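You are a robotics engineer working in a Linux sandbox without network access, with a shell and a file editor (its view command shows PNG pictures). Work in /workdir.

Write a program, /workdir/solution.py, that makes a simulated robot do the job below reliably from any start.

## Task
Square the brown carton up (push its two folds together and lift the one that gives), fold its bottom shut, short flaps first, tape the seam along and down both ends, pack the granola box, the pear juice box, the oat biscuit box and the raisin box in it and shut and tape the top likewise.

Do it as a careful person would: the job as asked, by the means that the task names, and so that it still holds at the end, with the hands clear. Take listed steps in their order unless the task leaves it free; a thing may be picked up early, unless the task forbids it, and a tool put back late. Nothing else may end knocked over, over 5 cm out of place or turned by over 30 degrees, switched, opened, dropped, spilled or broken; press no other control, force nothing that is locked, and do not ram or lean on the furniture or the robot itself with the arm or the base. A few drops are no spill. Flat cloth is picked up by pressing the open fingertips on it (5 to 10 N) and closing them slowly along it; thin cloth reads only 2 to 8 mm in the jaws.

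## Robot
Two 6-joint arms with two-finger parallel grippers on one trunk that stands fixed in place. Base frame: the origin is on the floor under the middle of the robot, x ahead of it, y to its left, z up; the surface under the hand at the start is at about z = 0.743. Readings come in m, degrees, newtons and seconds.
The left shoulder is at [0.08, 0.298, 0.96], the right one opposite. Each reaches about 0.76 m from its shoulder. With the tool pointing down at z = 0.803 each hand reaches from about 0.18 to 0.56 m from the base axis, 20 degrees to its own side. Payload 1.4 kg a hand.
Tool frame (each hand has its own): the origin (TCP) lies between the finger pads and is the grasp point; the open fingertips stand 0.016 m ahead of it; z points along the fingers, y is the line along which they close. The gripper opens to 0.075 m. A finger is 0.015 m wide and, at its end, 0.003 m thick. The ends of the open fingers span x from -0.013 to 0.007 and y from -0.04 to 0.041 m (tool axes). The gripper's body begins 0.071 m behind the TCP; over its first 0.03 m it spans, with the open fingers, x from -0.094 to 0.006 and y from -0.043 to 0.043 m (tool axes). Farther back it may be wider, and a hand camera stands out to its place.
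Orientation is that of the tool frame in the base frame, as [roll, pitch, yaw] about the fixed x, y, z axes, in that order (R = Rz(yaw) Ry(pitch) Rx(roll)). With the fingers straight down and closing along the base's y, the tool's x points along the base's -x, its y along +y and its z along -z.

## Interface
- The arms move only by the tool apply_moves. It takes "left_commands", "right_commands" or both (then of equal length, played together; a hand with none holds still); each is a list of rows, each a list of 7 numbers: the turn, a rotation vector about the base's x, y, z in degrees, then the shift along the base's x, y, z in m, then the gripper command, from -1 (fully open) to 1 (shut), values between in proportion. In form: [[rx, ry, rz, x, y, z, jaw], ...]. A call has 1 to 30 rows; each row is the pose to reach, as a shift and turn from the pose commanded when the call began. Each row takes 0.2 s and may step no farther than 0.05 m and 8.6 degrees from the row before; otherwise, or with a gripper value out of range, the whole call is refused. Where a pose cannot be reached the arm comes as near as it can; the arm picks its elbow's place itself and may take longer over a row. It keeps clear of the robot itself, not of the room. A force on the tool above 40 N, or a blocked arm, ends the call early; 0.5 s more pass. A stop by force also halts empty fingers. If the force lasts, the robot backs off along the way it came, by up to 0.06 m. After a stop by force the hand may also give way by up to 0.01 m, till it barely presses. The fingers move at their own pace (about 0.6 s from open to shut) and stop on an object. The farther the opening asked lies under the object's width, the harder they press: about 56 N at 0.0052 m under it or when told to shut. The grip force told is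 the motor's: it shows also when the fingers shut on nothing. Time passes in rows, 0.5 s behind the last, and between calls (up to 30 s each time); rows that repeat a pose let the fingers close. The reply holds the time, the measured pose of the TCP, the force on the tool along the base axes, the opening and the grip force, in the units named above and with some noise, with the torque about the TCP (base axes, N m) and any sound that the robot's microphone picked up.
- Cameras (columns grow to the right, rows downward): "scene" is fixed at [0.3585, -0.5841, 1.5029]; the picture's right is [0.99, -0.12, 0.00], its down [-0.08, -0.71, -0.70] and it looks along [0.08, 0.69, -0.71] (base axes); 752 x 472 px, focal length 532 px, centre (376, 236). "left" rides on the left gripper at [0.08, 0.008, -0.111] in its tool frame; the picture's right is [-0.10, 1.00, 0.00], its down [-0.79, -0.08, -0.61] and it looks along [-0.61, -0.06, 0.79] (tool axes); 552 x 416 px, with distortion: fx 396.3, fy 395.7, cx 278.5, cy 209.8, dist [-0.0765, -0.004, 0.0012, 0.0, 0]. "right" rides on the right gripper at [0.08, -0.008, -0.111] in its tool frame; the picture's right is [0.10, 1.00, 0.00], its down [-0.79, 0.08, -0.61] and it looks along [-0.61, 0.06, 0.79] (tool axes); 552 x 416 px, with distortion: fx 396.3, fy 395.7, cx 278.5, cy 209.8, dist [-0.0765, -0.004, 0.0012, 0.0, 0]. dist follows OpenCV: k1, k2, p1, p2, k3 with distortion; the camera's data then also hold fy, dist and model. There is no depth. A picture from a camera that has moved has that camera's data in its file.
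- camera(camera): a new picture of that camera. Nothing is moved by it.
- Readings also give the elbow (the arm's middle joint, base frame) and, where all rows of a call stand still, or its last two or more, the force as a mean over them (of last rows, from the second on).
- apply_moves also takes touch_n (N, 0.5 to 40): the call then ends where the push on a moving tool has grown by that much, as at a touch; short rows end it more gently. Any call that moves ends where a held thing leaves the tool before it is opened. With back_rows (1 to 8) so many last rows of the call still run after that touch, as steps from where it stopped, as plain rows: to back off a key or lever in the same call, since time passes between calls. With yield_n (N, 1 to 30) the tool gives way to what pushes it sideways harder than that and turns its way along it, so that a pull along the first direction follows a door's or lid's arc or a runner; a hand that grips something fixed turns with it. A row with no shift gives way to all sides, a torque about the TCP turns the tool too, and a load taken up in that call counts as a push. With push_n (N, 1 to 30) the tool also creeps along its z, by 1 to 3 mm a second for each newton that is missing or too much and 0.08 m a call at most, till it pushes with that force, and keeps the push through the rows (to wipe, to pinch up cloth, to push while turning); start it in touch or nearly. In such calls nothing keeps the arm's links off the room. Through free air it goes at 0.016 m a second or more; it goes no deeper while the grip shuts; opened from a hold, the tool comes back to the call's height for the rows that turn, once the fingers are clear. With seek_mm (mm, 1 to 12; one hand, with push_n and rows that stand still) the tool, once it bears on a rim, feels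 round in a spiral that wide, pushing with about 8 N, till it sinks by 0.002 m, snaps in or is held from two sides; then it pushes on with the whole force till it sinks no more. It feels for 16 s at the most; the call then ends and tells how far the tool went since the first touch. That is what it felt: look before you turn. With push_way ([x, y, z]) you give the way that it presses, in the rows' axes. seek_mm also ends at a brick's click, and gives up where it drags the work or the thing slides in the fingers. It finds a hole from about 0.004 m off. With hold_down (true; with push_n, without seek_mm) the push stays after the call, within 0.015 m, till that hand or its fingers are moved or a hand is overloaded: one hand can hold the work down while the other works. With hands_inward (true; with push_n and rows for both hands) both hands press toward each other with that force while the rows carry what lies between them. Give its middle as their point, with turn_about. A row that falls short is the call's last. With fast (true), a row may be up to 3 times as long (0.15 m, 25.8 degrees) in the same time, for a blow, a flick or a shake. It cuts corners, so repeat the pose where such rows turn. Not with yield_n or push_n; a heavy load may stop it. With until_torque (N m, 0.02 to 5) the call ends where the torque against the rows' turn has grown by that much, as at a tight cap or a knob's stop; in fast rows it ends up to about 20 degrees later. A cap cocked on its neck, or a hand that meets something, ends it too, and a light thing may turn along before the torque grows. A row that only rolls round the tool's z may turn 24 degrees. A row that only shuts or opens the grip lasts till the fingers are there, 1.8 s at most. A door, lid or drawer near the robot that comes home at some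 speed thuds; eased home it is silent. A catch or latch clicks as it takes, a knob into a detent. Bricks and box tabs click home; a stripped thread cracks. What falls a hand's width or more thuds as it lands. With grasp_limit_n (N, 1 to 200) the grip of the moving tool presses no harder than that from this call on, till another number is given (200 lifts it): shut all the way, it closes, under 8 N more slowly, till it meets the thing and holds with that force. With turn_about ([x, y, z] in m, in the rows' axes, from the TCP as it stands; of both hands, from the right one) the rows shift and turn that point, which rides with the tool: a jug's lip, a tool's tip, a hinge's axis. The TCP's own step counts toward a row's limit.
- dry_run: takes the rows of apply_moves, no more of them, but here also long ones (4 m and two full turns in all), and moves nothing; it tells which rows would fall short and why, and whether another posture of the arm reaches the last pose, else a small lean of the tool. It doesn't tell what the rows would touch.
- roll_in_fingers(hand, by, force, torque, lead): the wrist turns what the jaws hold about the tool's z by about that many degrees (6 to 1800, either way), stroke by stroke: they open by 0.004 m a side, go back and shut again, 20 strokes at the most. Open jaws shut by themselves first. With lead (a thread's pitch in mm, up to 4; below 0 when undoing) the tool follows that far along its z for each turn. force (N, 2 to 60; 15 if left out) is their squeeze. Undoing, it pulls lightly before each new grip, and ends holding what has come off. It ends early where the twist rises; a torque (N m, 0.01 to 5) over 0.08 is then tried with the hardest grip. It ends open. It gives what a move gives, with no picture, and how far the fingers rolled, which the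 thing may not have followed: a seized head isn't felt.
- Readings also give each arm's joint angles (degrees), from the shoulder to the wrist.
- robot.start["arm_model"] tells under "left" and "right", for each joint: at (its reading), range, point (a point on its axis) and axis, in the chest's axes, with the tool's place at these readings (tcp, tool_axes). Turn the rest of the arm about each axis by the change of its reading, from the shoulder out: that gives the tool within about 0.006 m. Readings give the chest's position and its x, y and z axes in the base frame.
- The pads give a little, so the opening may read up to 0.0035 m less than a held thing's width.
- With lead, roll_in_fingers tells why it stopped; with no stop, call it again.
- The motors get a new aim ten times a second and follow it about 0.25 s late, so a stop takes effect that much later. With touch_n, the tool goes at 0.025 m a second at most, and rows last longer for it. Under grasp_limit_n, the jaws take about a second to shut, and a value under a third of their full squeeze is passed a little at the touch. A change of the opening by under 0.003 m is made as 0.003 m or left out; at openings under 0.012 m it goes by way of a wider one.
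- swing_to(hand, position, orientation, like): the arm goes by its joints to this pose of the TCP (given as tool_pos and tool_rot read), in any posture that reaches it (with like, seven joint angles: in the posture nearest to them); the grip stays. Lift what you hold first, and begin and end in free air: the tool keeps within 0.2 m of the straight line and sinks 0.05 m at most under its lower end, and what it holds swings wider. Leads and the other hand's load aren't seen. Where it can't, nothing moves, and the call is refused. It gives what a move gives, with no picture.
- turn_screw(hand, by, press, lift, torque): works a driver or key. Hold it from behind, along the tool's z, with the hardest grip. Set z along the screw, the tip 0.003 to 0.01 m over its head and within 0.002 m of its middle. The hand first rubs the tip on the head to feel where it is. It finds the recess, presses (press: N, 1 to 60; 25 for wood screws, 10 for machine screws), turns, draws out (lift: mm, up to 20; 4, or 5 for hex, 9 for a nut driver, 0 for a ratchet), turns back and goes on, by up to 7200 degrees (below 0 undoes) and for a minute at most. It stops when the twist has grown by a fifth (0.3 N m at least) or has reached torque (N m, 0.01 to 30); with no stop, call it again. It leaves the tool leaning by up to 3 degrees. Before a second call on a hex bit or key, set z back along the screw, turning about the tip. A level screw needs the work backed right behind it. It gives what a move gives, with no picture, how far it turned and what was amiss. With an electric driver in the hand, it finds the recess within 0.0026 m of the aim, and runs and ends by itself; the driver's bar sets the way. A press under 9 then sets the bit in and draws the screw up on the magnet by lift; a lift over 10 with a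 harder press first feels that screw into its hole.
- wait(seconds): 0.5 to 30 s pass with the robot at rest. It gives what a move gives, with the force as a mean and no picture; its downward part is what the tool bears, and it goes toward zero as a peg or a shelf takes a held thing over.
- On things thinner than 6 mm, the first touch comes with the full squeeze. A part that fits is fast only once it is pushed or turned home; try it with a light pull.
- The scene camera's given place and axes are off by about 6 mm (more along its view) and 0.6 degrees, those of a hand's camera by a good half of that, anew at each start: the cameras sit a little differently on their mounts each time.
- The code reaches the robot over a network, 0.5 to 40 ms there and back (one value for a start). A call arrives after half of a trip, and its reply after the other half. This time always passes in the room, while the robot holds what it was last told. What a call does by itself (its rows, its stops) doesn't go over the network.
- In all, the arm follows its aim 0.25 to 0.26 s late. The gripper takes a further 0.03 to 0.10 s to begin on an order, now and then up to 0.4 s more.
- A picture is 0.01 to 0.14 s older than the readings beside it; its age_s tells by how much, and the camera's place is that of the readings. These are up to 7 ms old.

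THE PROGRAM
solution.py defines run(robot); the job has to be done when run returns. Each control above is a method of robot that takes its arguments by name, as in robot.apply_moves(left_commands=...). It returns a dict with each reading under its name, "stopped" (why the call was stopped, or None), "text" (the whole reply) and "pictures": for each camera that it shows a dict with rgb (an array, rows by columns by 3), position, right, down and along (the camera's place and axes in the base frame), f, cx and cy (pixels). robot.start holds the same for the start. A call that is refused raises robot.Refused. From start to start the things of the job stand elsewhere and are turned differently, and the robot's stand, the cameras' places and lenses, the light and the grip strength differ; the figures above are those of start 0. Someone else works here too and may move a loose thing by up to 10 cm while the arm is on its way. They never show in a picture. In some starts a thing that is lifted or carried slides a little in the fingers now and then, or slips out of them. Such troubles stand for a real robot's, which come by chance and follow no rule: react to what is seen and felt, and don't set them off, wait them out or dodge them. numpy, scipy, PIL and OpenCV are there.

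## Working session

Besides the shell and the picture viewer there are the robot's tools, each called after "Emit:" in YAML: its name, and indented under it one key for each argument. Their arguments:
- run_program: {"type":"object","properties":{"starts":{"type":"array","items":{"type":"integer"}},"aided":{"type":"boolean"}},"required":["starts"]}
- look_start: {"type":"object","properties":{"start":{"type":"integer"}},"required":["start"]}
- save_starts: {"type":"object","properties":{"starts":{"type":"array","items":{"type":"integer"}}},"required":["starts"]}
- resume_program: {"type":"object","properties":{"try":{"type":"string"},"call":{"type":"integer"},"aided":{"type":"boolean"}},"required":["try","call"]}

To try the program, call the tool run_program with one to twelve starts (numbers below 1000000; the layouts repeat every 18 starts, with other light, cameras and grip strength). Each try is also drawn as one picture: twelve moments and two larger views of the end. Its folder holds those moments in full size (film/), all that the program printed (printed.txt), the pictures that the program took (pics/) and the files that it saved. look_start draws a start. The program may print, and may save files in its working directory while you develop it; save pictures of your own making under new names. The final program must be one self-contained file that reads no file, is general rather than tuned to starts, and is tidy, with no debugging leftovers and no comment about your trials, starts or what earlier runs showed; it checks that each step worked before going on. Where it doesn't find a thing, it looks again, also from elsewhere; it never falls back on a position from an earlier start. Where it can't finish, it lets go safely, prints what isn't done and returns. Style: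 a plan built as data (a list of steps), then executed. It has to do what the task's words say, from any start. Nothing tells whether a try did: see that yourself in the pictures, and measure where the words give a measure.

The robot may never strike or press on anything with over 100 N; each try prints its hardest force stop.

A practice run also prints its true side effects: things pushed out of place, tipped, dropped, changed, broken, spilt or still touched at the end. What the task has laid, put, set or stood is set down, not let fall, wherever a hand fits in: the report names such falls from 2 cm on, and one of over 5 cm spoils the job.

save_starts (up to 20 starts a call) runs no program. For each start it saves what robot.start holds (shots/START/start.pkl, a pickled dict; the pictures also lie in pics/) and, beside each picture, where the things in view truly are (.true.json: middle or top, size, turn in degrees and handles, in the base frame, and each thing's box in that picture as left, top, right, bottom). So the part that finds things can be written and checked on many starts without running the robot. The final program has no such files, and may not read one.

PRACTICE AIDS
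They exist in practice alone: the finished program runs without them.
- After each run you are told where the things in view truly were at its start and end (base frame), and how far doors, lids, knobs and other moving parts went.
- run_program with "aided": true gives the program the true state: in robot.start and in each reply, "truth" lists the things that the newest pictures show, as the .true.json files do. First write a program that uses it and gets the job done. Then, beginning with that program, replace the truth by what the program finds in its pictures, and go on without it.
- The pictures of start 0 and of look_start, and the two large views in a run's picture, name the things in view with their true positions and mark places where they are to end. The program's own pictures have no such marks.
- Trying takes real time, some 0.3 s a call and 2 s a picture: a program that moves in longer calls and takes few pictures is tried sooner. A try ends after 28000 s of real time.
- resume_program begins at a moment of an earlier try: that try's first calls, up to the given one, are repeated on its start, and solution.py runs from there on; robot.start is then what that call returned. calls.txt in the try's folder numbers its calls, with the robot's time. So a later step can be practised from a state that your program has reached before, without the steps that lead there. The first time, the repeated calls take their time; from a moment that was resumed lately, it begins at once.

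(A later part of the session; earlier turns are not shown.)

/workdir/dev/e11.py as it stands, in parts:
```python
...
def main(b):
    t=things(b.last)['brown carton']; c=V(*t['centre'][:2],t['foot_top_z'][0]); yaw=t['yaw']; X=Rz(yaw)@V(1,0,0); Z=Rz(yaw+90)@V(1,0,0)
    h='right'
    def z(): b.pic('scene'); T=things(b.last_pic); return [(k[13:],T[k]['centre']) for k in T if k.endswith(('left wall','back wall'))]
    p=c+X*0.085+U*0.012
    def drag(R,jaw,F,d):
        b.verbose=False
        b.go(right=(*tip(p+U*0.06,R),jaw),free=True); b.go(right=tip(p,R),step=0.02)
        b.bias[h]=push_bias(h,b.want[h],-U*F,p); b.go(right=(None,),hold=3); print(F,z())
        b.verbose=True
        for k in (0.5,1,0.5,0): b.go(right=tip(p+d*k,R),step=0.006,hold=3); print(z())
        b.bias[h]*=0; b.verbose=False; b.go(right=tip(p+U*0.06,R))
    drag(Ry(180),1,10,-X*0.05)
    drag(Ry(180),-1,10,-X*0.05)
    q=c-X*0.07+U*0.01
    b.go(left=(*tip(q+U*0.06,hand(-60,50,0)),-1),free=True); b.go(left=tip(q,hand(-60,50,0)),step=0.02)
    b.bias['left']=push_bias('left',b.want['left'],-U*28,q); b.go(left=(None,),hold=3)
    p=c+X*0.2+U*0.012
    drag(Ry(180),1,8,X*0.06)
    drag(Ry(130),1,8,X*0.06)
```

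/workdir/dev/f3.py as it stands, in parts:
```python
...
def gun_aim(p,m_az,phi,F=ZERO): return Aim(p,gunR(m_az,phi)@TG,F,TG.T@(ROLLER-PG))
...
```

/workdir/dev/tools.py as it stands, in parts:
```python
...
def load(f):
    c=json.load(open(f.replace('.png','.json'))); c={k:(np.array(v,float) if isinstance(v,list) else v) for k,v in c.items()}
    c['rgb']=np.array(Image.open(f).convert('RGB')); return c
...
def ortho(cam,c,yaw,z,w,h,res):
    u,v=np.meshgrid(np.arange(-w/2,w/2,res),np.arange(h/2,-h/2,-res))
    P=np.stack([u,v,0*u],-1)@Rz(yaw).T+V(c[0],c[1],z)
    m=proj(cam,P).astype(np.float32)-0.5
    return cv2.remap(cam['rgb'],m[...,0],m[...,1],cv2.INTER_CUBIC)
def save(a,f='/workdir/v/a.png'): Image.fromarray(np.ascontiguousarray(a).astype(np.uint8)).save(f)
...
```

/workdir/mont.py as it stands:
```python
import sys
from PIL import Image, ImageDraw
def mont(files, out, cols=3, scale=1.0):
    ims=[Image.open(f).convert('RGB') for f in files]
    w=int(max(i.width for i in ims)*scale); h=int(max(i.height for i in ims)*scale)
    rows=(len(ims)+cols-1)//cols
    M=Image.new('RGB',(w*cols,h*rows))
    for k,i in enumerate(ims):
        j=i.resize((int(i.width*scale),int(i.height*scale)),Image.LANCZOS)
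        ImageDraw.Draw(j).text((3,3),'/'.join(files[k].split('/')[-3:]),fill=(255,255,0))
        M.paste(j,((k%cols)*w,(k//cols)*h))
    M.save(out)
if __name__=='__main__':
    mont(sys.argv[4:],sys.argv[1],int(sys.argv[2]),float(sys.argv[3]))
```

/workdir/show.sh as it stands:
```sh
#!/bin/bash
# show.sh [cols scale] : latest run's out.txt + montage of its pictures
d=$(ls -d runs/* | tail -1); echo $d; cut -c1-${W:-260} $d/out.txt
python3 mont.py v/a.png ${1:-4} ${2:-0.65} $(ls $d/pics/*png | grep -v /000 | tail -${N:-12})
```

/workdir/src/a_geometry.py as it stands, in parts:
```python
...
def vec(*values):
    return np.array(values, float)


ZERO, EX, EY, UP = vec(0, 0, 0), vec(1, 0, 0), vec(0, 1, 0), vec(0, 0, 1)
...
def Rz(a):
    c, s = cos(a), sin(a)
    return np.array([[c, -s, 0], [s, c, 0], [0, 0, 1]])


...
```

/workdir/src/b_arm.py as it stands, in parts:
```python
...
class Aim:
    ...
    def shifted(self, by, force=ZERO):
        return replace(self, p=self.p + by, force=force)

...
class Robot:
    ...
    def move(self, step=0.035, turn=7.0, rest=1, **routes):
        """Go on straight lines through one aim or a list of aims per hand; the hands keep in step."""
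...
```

View /workdir/v/a.png

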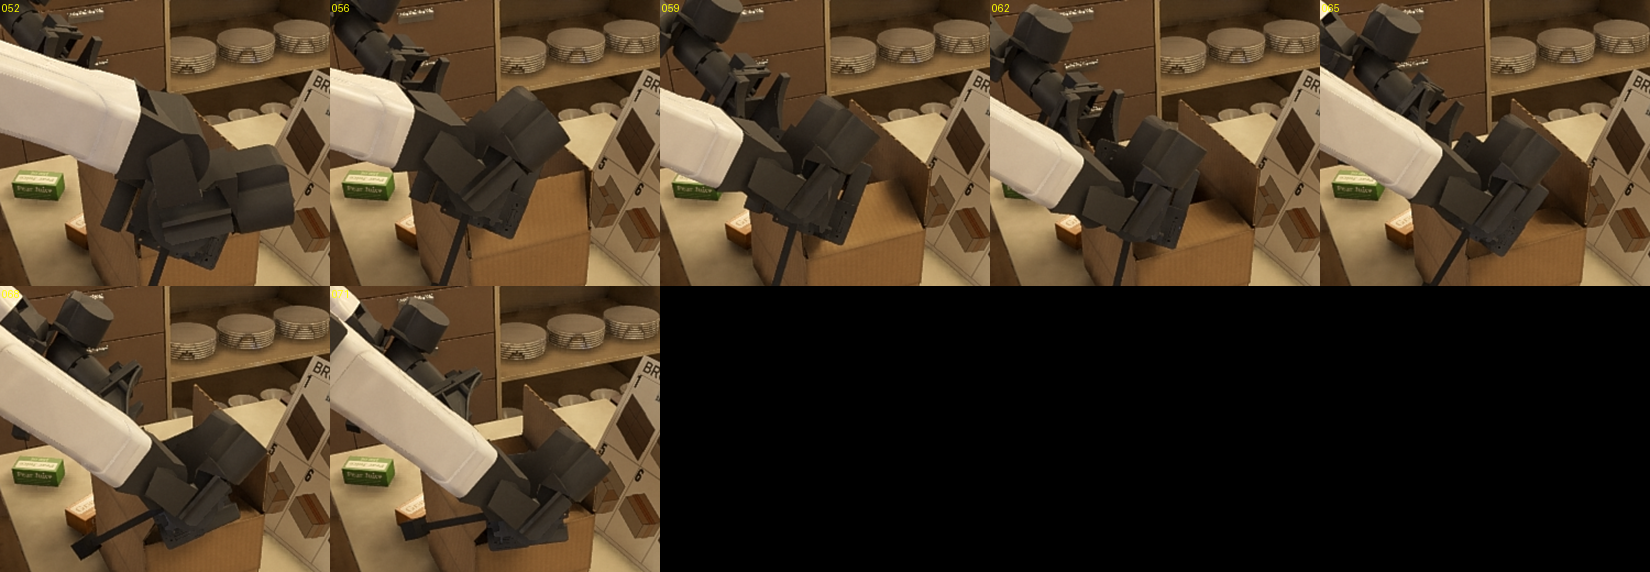

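```bash
cd /workdir
cat dev/tools.py; python3 - <<'E'
import json,pickle
for n in range(18):
    T={}
    for c in ('scene','left','right'):
        for t in json.load(open(f'/workdir/shots/{n}/pics/000_{c}.true.json'))['things']: T[t['name']]=t
    f=lambda k:'%.2f,%.2f,%d'%(*T[k]['centre'][:2],T[k]['yaw']) if k in T else '-'
    print(n,'C',f('brown carton'),'L',f('leaflet'),'G',f('red tape gun'),'B',*[f(k+' box') for k in ('granola','pear juice','oat biscuit','raisin')])
E
```

```text
import sys,json,glob; sys.path.insert(0,'/workdir/dev')
from base0 import *
from PIL import Image
def load(f):
    c=json.load(open(f.replace('.png','.json'))); c={k:(np.array(v,float) if isinstance(v,list) else v) for k,v in c.items()}
    c['rgb']=np.array(Image.open(f).convert('RGB')); return c
def proj(cam,P):
    P=np.asarray(P,float)-cam['position']; z=P@cam['along']; x=P@cam['right']/z; y=P@cam['down']/z
    if 'dist' in cam:
        k1,k2,p1,p2,k3=cam['dist']; r=np.minimum(x*x+y*y,2.5); g=1+k1*r+k2*r*r
        x,y=x*g+2*p1*x*y+p2*(r+2*x*x), y*g+p1*(r+2*y*y)+2*p2*x*y
    return np.stack([cam['cx']+cam['f']*x,cam['cy']+cam.get('fy',cam['f'])*y],-1)
def ortho(cam,c,yaw,z,w,h,res):
    u,v=np.meshgrid(np.arange(-w/2,w/2,res),np.arange(h/2,-h/2,-res))
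    P=np.stack([u,v,0*u],-1)@Rz(yaw).T+V(c[0],c[1],z)
    m=proj(cam,P).astype(np.float32)-0.5
    return cv2.remap(cam['rgb'],m[...,0],m[...,1],cv2.INTER_CUBIC)
def save(a,f='/workdir/v/a.png'): Image.fromarray(np.ascontiguousarray(a).astype(np.uint8)).save(f)
def jac(h,q):
    p,R=fk(h,q); J=np.zeros((6,6))
    for i in range(6):
        d=np.zeros(6); d[i]=1e-3; p2,R2=fk(h,q+d); J[:3,i]=(p2-p)/np.radians(1e-3); J[3:,i]=rotvec(R2@R.T)/1e-3
    return J
0 C 0.38,0.05,-70 L - G - B 0.30,0.32,-62 0.43,0.29,-133 0.58,0.23,-107 0.52,0.38,-83
1 C 0.52,-0.11,-124 L - G - B 0.38,0.07,20 0.45,0.28,77 0.60,0.09,1 0.63,0.32,176
2 C 0.47,-0.15,-104 L - G - B 0.47,0.09,45 0.47,0.23,-29 0.63,0.03,21 0.62,0.14,98
3 C 0.47,-0.28,-100 L - G - B 0.41,-0.01,172 0.47,0.12,-103 0.65,-0.09,170 0.54,-0.10,-91
4 C - L - G - B 0.44,-0.02,-67 0.52,0.10,-131 0.59,-0.07,130 0.65,0.05,-95
5 C - L - G - B 0.39,0.10,-99 0.45,0.24,100 0.62,0.11,-109 0.54,0.25,103
6 C 0.40,-0.09,-83 L - G - B 0.47,0.13,169 0.35,0.10,166 0.49,0.32,-23 0.33,0.20,13
7 C 0.42,0.11,-27 L - G - B 0.27,0.37,-155 0.17,0.44,97 0.40,0.47,75 0.48,0.58,-147
8 C 0.52,-0.12,-95 L - G - B 0.47,0.09,-4 0.46,0.20,29 0.60,0.14,-136 0.71,0.17,159
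9 C 0.36,-0.07,9 L - G - B 0.40,0.21,151 0.23,0.34,-132 0.33,0.38,97 0.47,0.37,-48
10 C 0.36,-0.28,-94 L - G - B 0.35,-0.09,98 0.28,0.07,-99 0.39,0.13,177 0.53,0.10,-110
11 C 0.35,-0.13,-149 L 0.54,-0.35,-135 G - B 0.69,0.02,14 0.36,0.12,-122 0.63,-0.07,-38 0.49,0.17,-73
12 C 0.49,-0.04,-62 L - G - B 0.34,0.22,-9 0.45,0.39,91 0.57,0.26,-65 0.48,0.16,22
13 C - L - G - B 0.32,0.08,130 0.56,0.26,-98 0.45,0.03,-169 0.37,0.20,85
14 C 0.41,-0.13,-104 L - G - B 0.36,0.13,25 0.31,0.31,147 0.61,0.21,83 0.52,0.28,93
15 C 0.41,-0.29,-107 L - G - B 0.37,0.10,-128 0.51,0.05,-3 0.45,-0.04,84 0.62,0.01,-147
16 C 0.39,-0.25,-106 L - G - B 0.43,-0.03,-29 0.48,0.14,18 0.66,0.05,-11 0.59,-0.11,112
17 C 0.45,-0.09,-69 L - G - B 0.24,0.07,-106 0.35,0.31,-173 0.48,0.12,19 0.48,0.24,-112
```

```bash
cd /workdir && python3 - <<'E'
import sys; sys.path.insert(0,'dev')
from tools import *
ims=[]
for n in range(18):
    cam=load(f'shots/{n}/pics/000_scene.png')
    z=[t for t in json.load(open(f'shots/{n}/pics/000_scene.true.json'))['things'] if t['name'].endswith('box')][0]['foot_top_z'][0]
    o=ortho(cam,(0.5,-0.05),-90,z,1.5,0.9,0.0045).copy()
    P=lambda x,y:(int((0.75-(y+0.05))/0.0045),int((0.95-x)/0.0045))
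    for x in (0.2,0.3,0.4,0.5,0.6,0.7):
        for y in (-0.6,-0.3,0,0.3,0.6): cv2.circle(o,P(x,y),2 if (x,y)!=(0.4,0) else 4,(0,255,255),-1)
    cv2.putText(o,str(n),(4,16),0,0.6,(255,255,0),2); ims.append(o)
ims+=[0*o]*2
save(np.vstack([np.hstack(ims[i:i+5]) for i in range(0,20,5)]))
E
```

```text
(no output)
```

View /workdir/v/a.png

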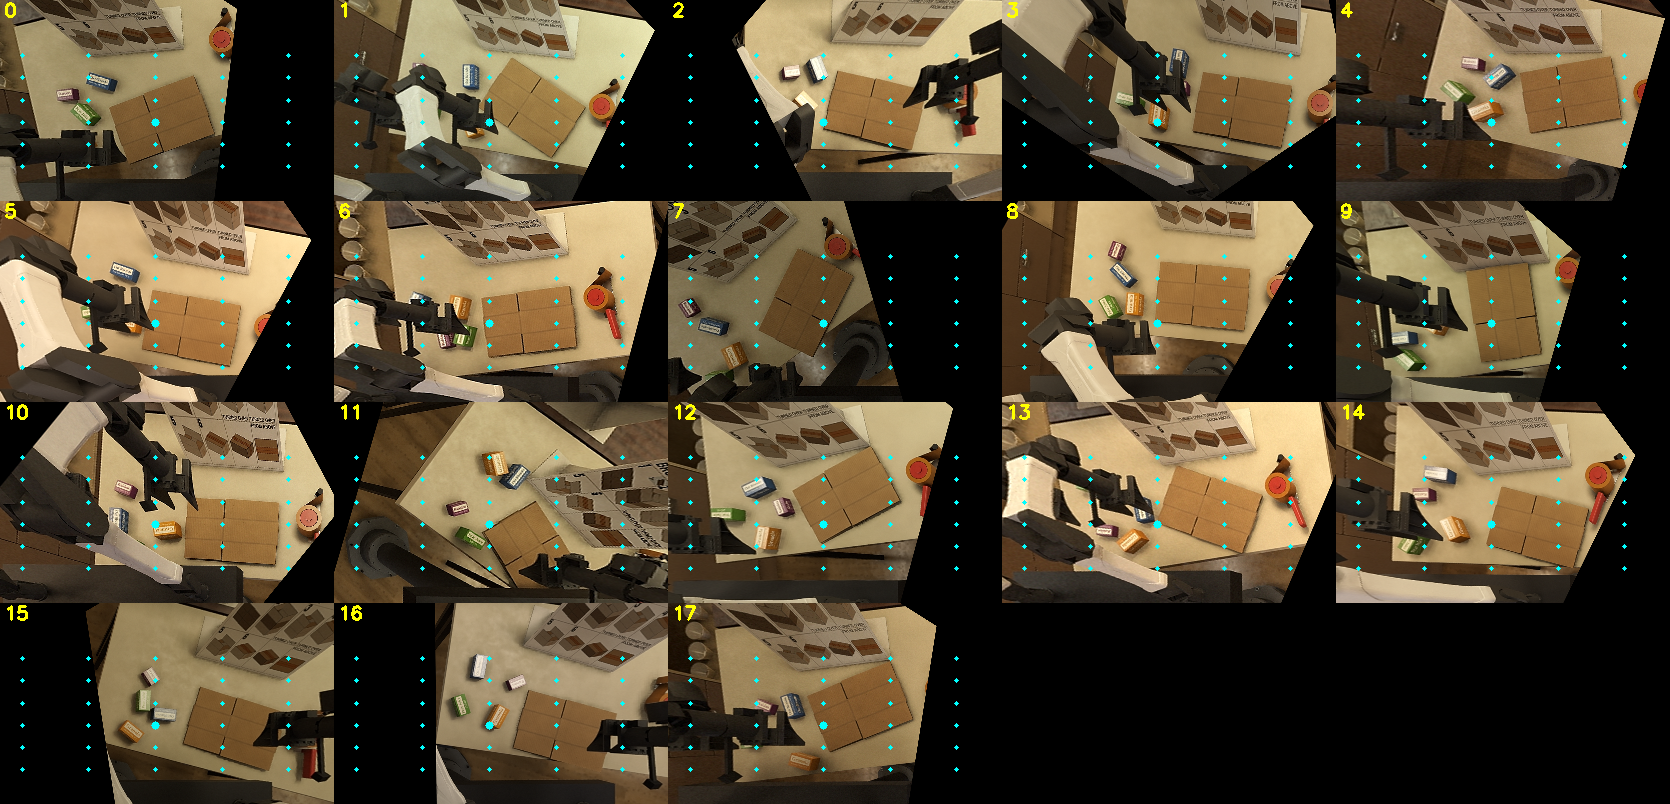

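```bash
cd /workdir
cat > dev/f5.py <<'E'
def main(b):
    N=Rz(AZ-90)@EX; b.arms['right'].weight=3.0
    def stroke(s0,s1,v,F,phi=0):
        sh=lambda a:replace(a,p=a.p+N*v)
        b.move(right=sh(on(s0,phi,0,0.025))); b.api.verbose=True; print('stroke',s0,s1,v,F)
        b.move(right=sh(on(s0,phi,0,0.012)),rest=3)
        b.move(right=sh(on(s0,phi,F)),step=0.005,rest=3)
        b.move(right=sh(on(s1,phi,F)),step=0.005,rest=2)
        b.api.verbose=False
        for o in (0.004,0.012,0.025): print(' lift',o); b.move(right=sh(on(s1,phi,0,o)),rest=2)
    stroke(0.012,0.04,0.014,7); stroke(0.06,0.085,-0.03,7); stroke(0.135,0.105,0,7)
    b.move(right=[on(0.0,0,0,0.04),on(-0.001,30,off=0.05)]); stroke(-0.075,-0.055,0,1.5,30); stroke(-0.04,-0.02,0,3,30)
    b.move(right=[on(-0.02,30,0,0.05),on(-0.001,0,0,0.08).shifted(UP*0.08),gun_aim(vec(0.35,-0.62,0.85),60,0)])
    rep(b,'left','scene')
E
python3 mk.py f1,f3,f4,f5 032 end
```

```text
runs/032_start14 ['153']
kinematics ok
```

Emit:
resume_program:
  try: "runs/032_start14"
  call: 153
  aided: true

```text
start 14: the program ran to its end; ended at 271 s after 39 calls; force stops 0; side effects: bp carton back bottom is still touched; bp carton front bottom is still touched; bp gun is still touched; picture: runs/037_start14/film.png
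truly, at the start (base frame, m): brown carton middle [0.406, -0.132, 0.732], turned -104.0 degrees; granola box middle [0.365, 0.134, 0.749], turned 25.0 degrees; brown carton inside top [0.362, -0.121, 0.819], turned -104.0 degrees; pear juice box middle [0.308, 0.313, 0.749], turned 147.0 degrees; oat biscuit box middle [0.606, 0.206, 0.746], turned 83.0 degrees; raisin box middle [0.521, 0.278, 0.743], turned 93.0 degrees; brown carton left bottom flap middle [0.327, -0.076, 0.739], turned to 0.0 degrees (shut 90.0, open 0.0); brown carton front bottom flap middle [0.315, -0.109, 0.732], turned to 0.0 degrees (shut 90.0, open 0.0); brown carton left wall middle [0.414, -0.098, 0.739], turned to 2.0 degrees (shut 90.0, open 0.0); brown carton back bottom flap middle [0.272, -0.274, 0.742], turned to 0.0 degrees (shut 90.0, open 0.0); brown carton right bottom flap middle [0.267, -0.309, 0.735], turned to -0.0 degrees (shut 90.0, open 0.0); brown carton back wall middle [0.363, -0.297, 0.742], turned to 178.0 degrees (shut 90.0, open 0.0); brown carton left top flap middle [0.502, -0.121, 0.739], turned to 0.0 degrees (shut 90.0, open 0.0); brown carton front top flap middle [0.497, -0.156, 0.732], turned to 0.0 degrees (shut 90.0, open 0.0); brown carton right wall middle [0.355, -0.331, 0.735], turned to 2.0 degrees (shut 90.0, open 0.0); brown carton back top flap middle [0.454, -0.32, 0.742], turned to 0.0 degrees (shut 90.0, open 0.0)
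truly, at the end (base frame, m): brown carton middle [0.351, -0.07, 0.867], turned -83.0 degrees; granola box middle [0.365, 0.135, 0.749], turned 24.0 degrees; brown carton inside top [0.437, -0.059, 0.911], turned -83.0 degrees; pear juice box middle [0.308, 0.313, 0.749], turned 147.0 degrees; brown carton left bottom flap middle [0.427, 0.016, 0.908], turned to 96.6 degrees (shut 90.0, open 0.0); brown carton left wall middle [0.423, 0.058, 0.867], turned to 87.7 degrees (shut 90.0, open 0.0); red tape gun middle [0.322, -0.646, 0.968], turned 89.0 degrees; brown carton front bottom flap middle [0.394, -0.065, 0.917], turned to 90.4 degrees (shut 90.0, open 0.0); brown carton back bottom flap middle [0.481, -0.06, 0.917], turned to 90.4 degrees (shut 90.0, open 0.0); brown carton back wall middle [0.524, -0.055, 0.867], turned to 92.3 degrees (shut 90.0, open 0.0); brown carton right bottom flap middle [0.449, -0.141, 0.909], turned to 96.2 degrees (shut 90.0, open 0.0); brown carton front top flap middle [0.346, -0.07, 0.773], turned to -6.7 degrees (shut 90.0, open 0.0); brown carton right wall middle [0.453, -0.183, 0.867], turned to 87.7 degrees (shut 90.0, open 0.0); brown carton right top flap middle [0.452, -0.184, 0.777], turned to 0.0 degrees (shut 90.0, open 0.0); leaflet middle [0.734, -0.142, 0.863], turned -84.0 degrees
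truly, parts that move: brown carton left bottom flap turns from 90 (shut) to 0 (open) degrees: 0 at the start, 0 to 96.6 on the way, 96.6 at the end; brown carton front bottom flap turns from 90 (shut) to 0 (open) degrees: 0 at the start, 0 to 90.4 on the way, 90.4 at the end; brown carton left wall turns from 90 (shut) to 0 (open) degrees: 2 at the start, 2 to 87.7 on the way, 87.7 at the end; brown carton back bottom flap turns from 90 (shut) to 0 (open) degrees: 0 at the start, 0 to 90.5 on the way, 90.4 at the end; brown carton right bottom flap turns from 90 (shut) to 0 (open) degrees: -0 at the start, -0 to 96.2 on the way, 96.2 at the end; brown carton back wall turns from 90 (shut) to 0 (open) degrees: 178 at the start, 92.3 to 178 on the way, 92.3 at the end; brown carton left top flap turns from 90 (shut) to 0 (open) degrees: 0 at the start, 0 to 0 on the way, 0 at the end; brown carton front top flap turns from 90 (shut) to 0 (open) degrees: 0 at the start, -6.7 to 0 on the way, -6.7 at the end
```

```bash
cd /workdir && N=2 W=190 ./show.sh 2 1
```

```text
runs/037_start14
stroke 0.012 0.04 0.014 7
   !! apply_moves ['heard: rip']
  t=217.8 r [ 0.454 -0.17   0.936] err [-6.  2. -8.] lag [-0.4 -0.9 -1.7 -4.2  0.1 -0.6] F [4.3, 0.9, -1.4] op 0.0217
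  t=219.5 r [ 0.455 -0.17   0.932] err [-5.  2. -0.] lag [-0.5  2.8 -0.2  5.9 -0.3 -1.9] F [2.0, 0.2, 7.5] op 0.0217
   !! apply_moves ['heard: rip']
  t=221.6 r [ 0.461 -0.151  0.932] err [ 4. -7.  0.] lag [ 0.3  1.   1.3  5.9 -1.1 -1.2] F [-2.1, -2.7, 1.7] op 0.0217
 lift 0.004
 lift 0.012
 lift 0.025
stroke 0.06 0.085 -0.03 7
  t=227.7 r [ 0.404 -0.133  0.936] err [-7. -3. -8.] lag [ 0.5 -0.7 -1.4 -4.7  1.2 -0.4] F [3.5, 2.0, 0.3] op 0.0217
  t=229.4 r [ 0.409 -0.129  0.933] err [-2.  0.  1.] lag [ 0.2  1.6  1.3  5.   0.3 -2. ] F [1.2, -0.2, 7.1] op 0.0217
  t=231.4 r [ 0.413 -0.111  0.933] err [ 5. -7.  1.] lag [ 0.6  0.9  1.6  5.8 -0.7 -1.1] F [-1.2, -3.4, 3.4] op 0.0217
 lift 0.004
 lift 0.012
 lift 0.025
   !! apply_moves ['heard: snap']
stroke 0.135 0.105 0 7
  t=237.4 r [ 0.426 -0.051  0.936] err [-5.  1. -8.] lag [-0.4 -1.2 -1.4 -3.7  0.2 -0.8] F [2.6, 1.7, -0.4] op 0.0217
   !! apply_moves ['heard: rip']
  t=239.1 r [ 0.428 -0.05   0.932] err [-3.  1.  0.] lag [-0.2  1.9  1.   5.1 -0.1 -2. ] F [1.0, 3.0, 7.1] op 0.0217
   !! apply_moves ['heard: rip']
  t=241.3 r [ 0.433 -0.068  0.932] err [-2. 13.  0.] lag [-0.5  1.1  1.1  6.2  0.6 -3.1] F [0.6, 3.3, 3.8] op 0.0217
 lift 0.004
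 lift 0.012
 lift 0.025
   !! apply_moves ['heard: snap']
stroke -0.075 -0.055 0 1.5
  t=250.5 r [ 0.44  -0.209  0.836] err [-11.   1.  -8.] lag [ 0.2 -0.5 -1.8 -4.5 -0.1  1.3] F [4.4, -1.7, -3.4] op 0.0217
  t=252.2 r [ 0.445 -0.205  0.836] err [-4. -7. -9.] lag [ 1.  -0.7 -1.3 -3.7 -3.   3.1] F [4.3, -4.7, -4.1] op 0.0217
  t=253.9 r [ 0.449 -0.204  0.855] err [-1. -6. -9.] lag [ 0.8 -1.3 -1.3 -2.6 -3.1  2.9] F [0.9, -1.8, -8.5] op 0.0217
 lift 0.004
 lift 0.012
 lift 0.025
stroke -0.04 -0.02 0 3
  t=259.6 r [ 0.446 -0.211  0.872] err [-5. -2. -8.] lag [ 0.4 -1.2 -1.6 -3.2 -0.1  1.3] F [3.5, -2.4, -3.1] op 0.0217
   !! apply_moves ['heard: rip']
  t=261.3 r [ 0.447 -0.203  0.873] err [-3. -5. -7.] lag [ 1.6 -1.  -1.1 -1.8 -3.7  4.5] F [3.7, -5.0, -4.0] op 0.0217
  t=263.0 r [ 0.448 -0.203  0.889] err [ -2.  -5. -10.] lag [ 1.4 -1.4 -1.5 -1.4 -4.1  4.4] F [-0.1, -4.8, -6.8] op 0.0217
 lift 0.004
 lift 0.012
 lift 0.025
   !! apply_moves ['heard: snap']
bbf=90 fbf=90 ftf=-7 lbf=97 lw=88 rbf=96 rw=88 | r [0.453, -0.183, 0.867] axis [0.0, 0.0, 1.0]
== mark end 271.4
```

View /workdir/v/a.png

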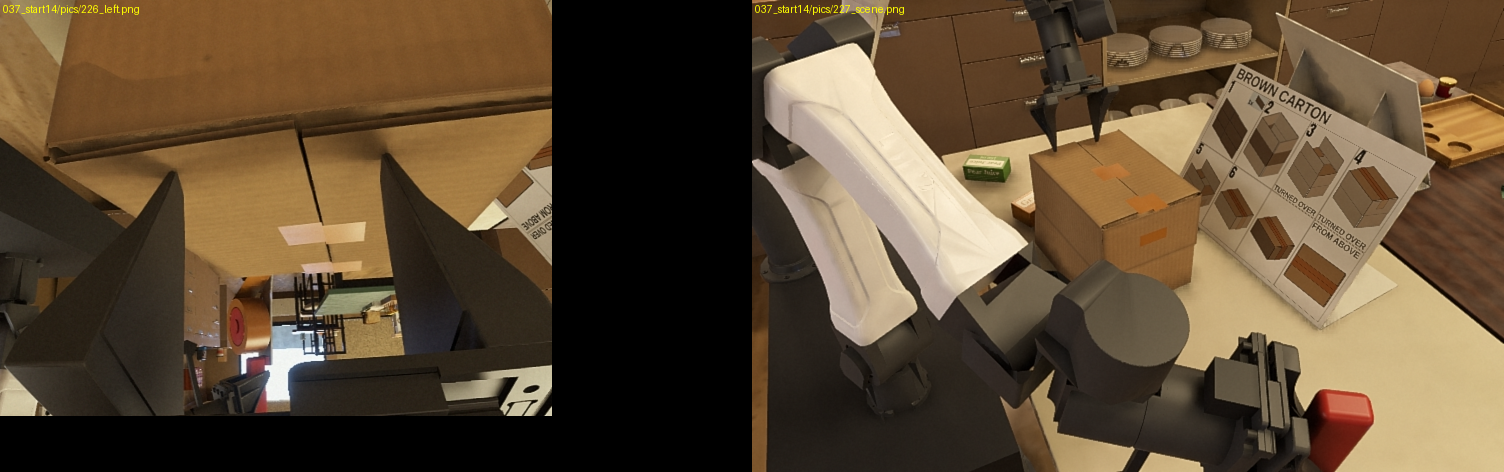

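```bash
cd /workdir && ls && ls src dev runs | head -100
```

```text
crop.py
dev
mk.py
mont.py
pics
runs
sc.py
shots
show.sh
solution.py
src
start0
v
dev:
base0.py
e1.py
e10.py
e11.py
e2.py
e3.py
e4.py
e5.py
e6.py
e7.py
e8.py
e9.py
f1.py
f2.py
f3.py
f4.py
f5.py
f6.py
fake.py
harness.py
tools.py

runs:
002_start6
003_start6
004_start6
005_start6
006_start6
007_start6
008_start6
009_start14
010_start14
011_start14
012_start14
013_start14
014_start14
015_start14
016_start14
017_start14
018_start14
019_start4
020_start14
021_start14
022_start14
023_start14
024_start14
025_start14
026_start14
027_start14
028_start14
029_start14
030_start14
031_start14
032_start14
033_start14
034_start14
035_start14
036_start14
037_start14

src:
a_geometry.py
b_arm.py
```

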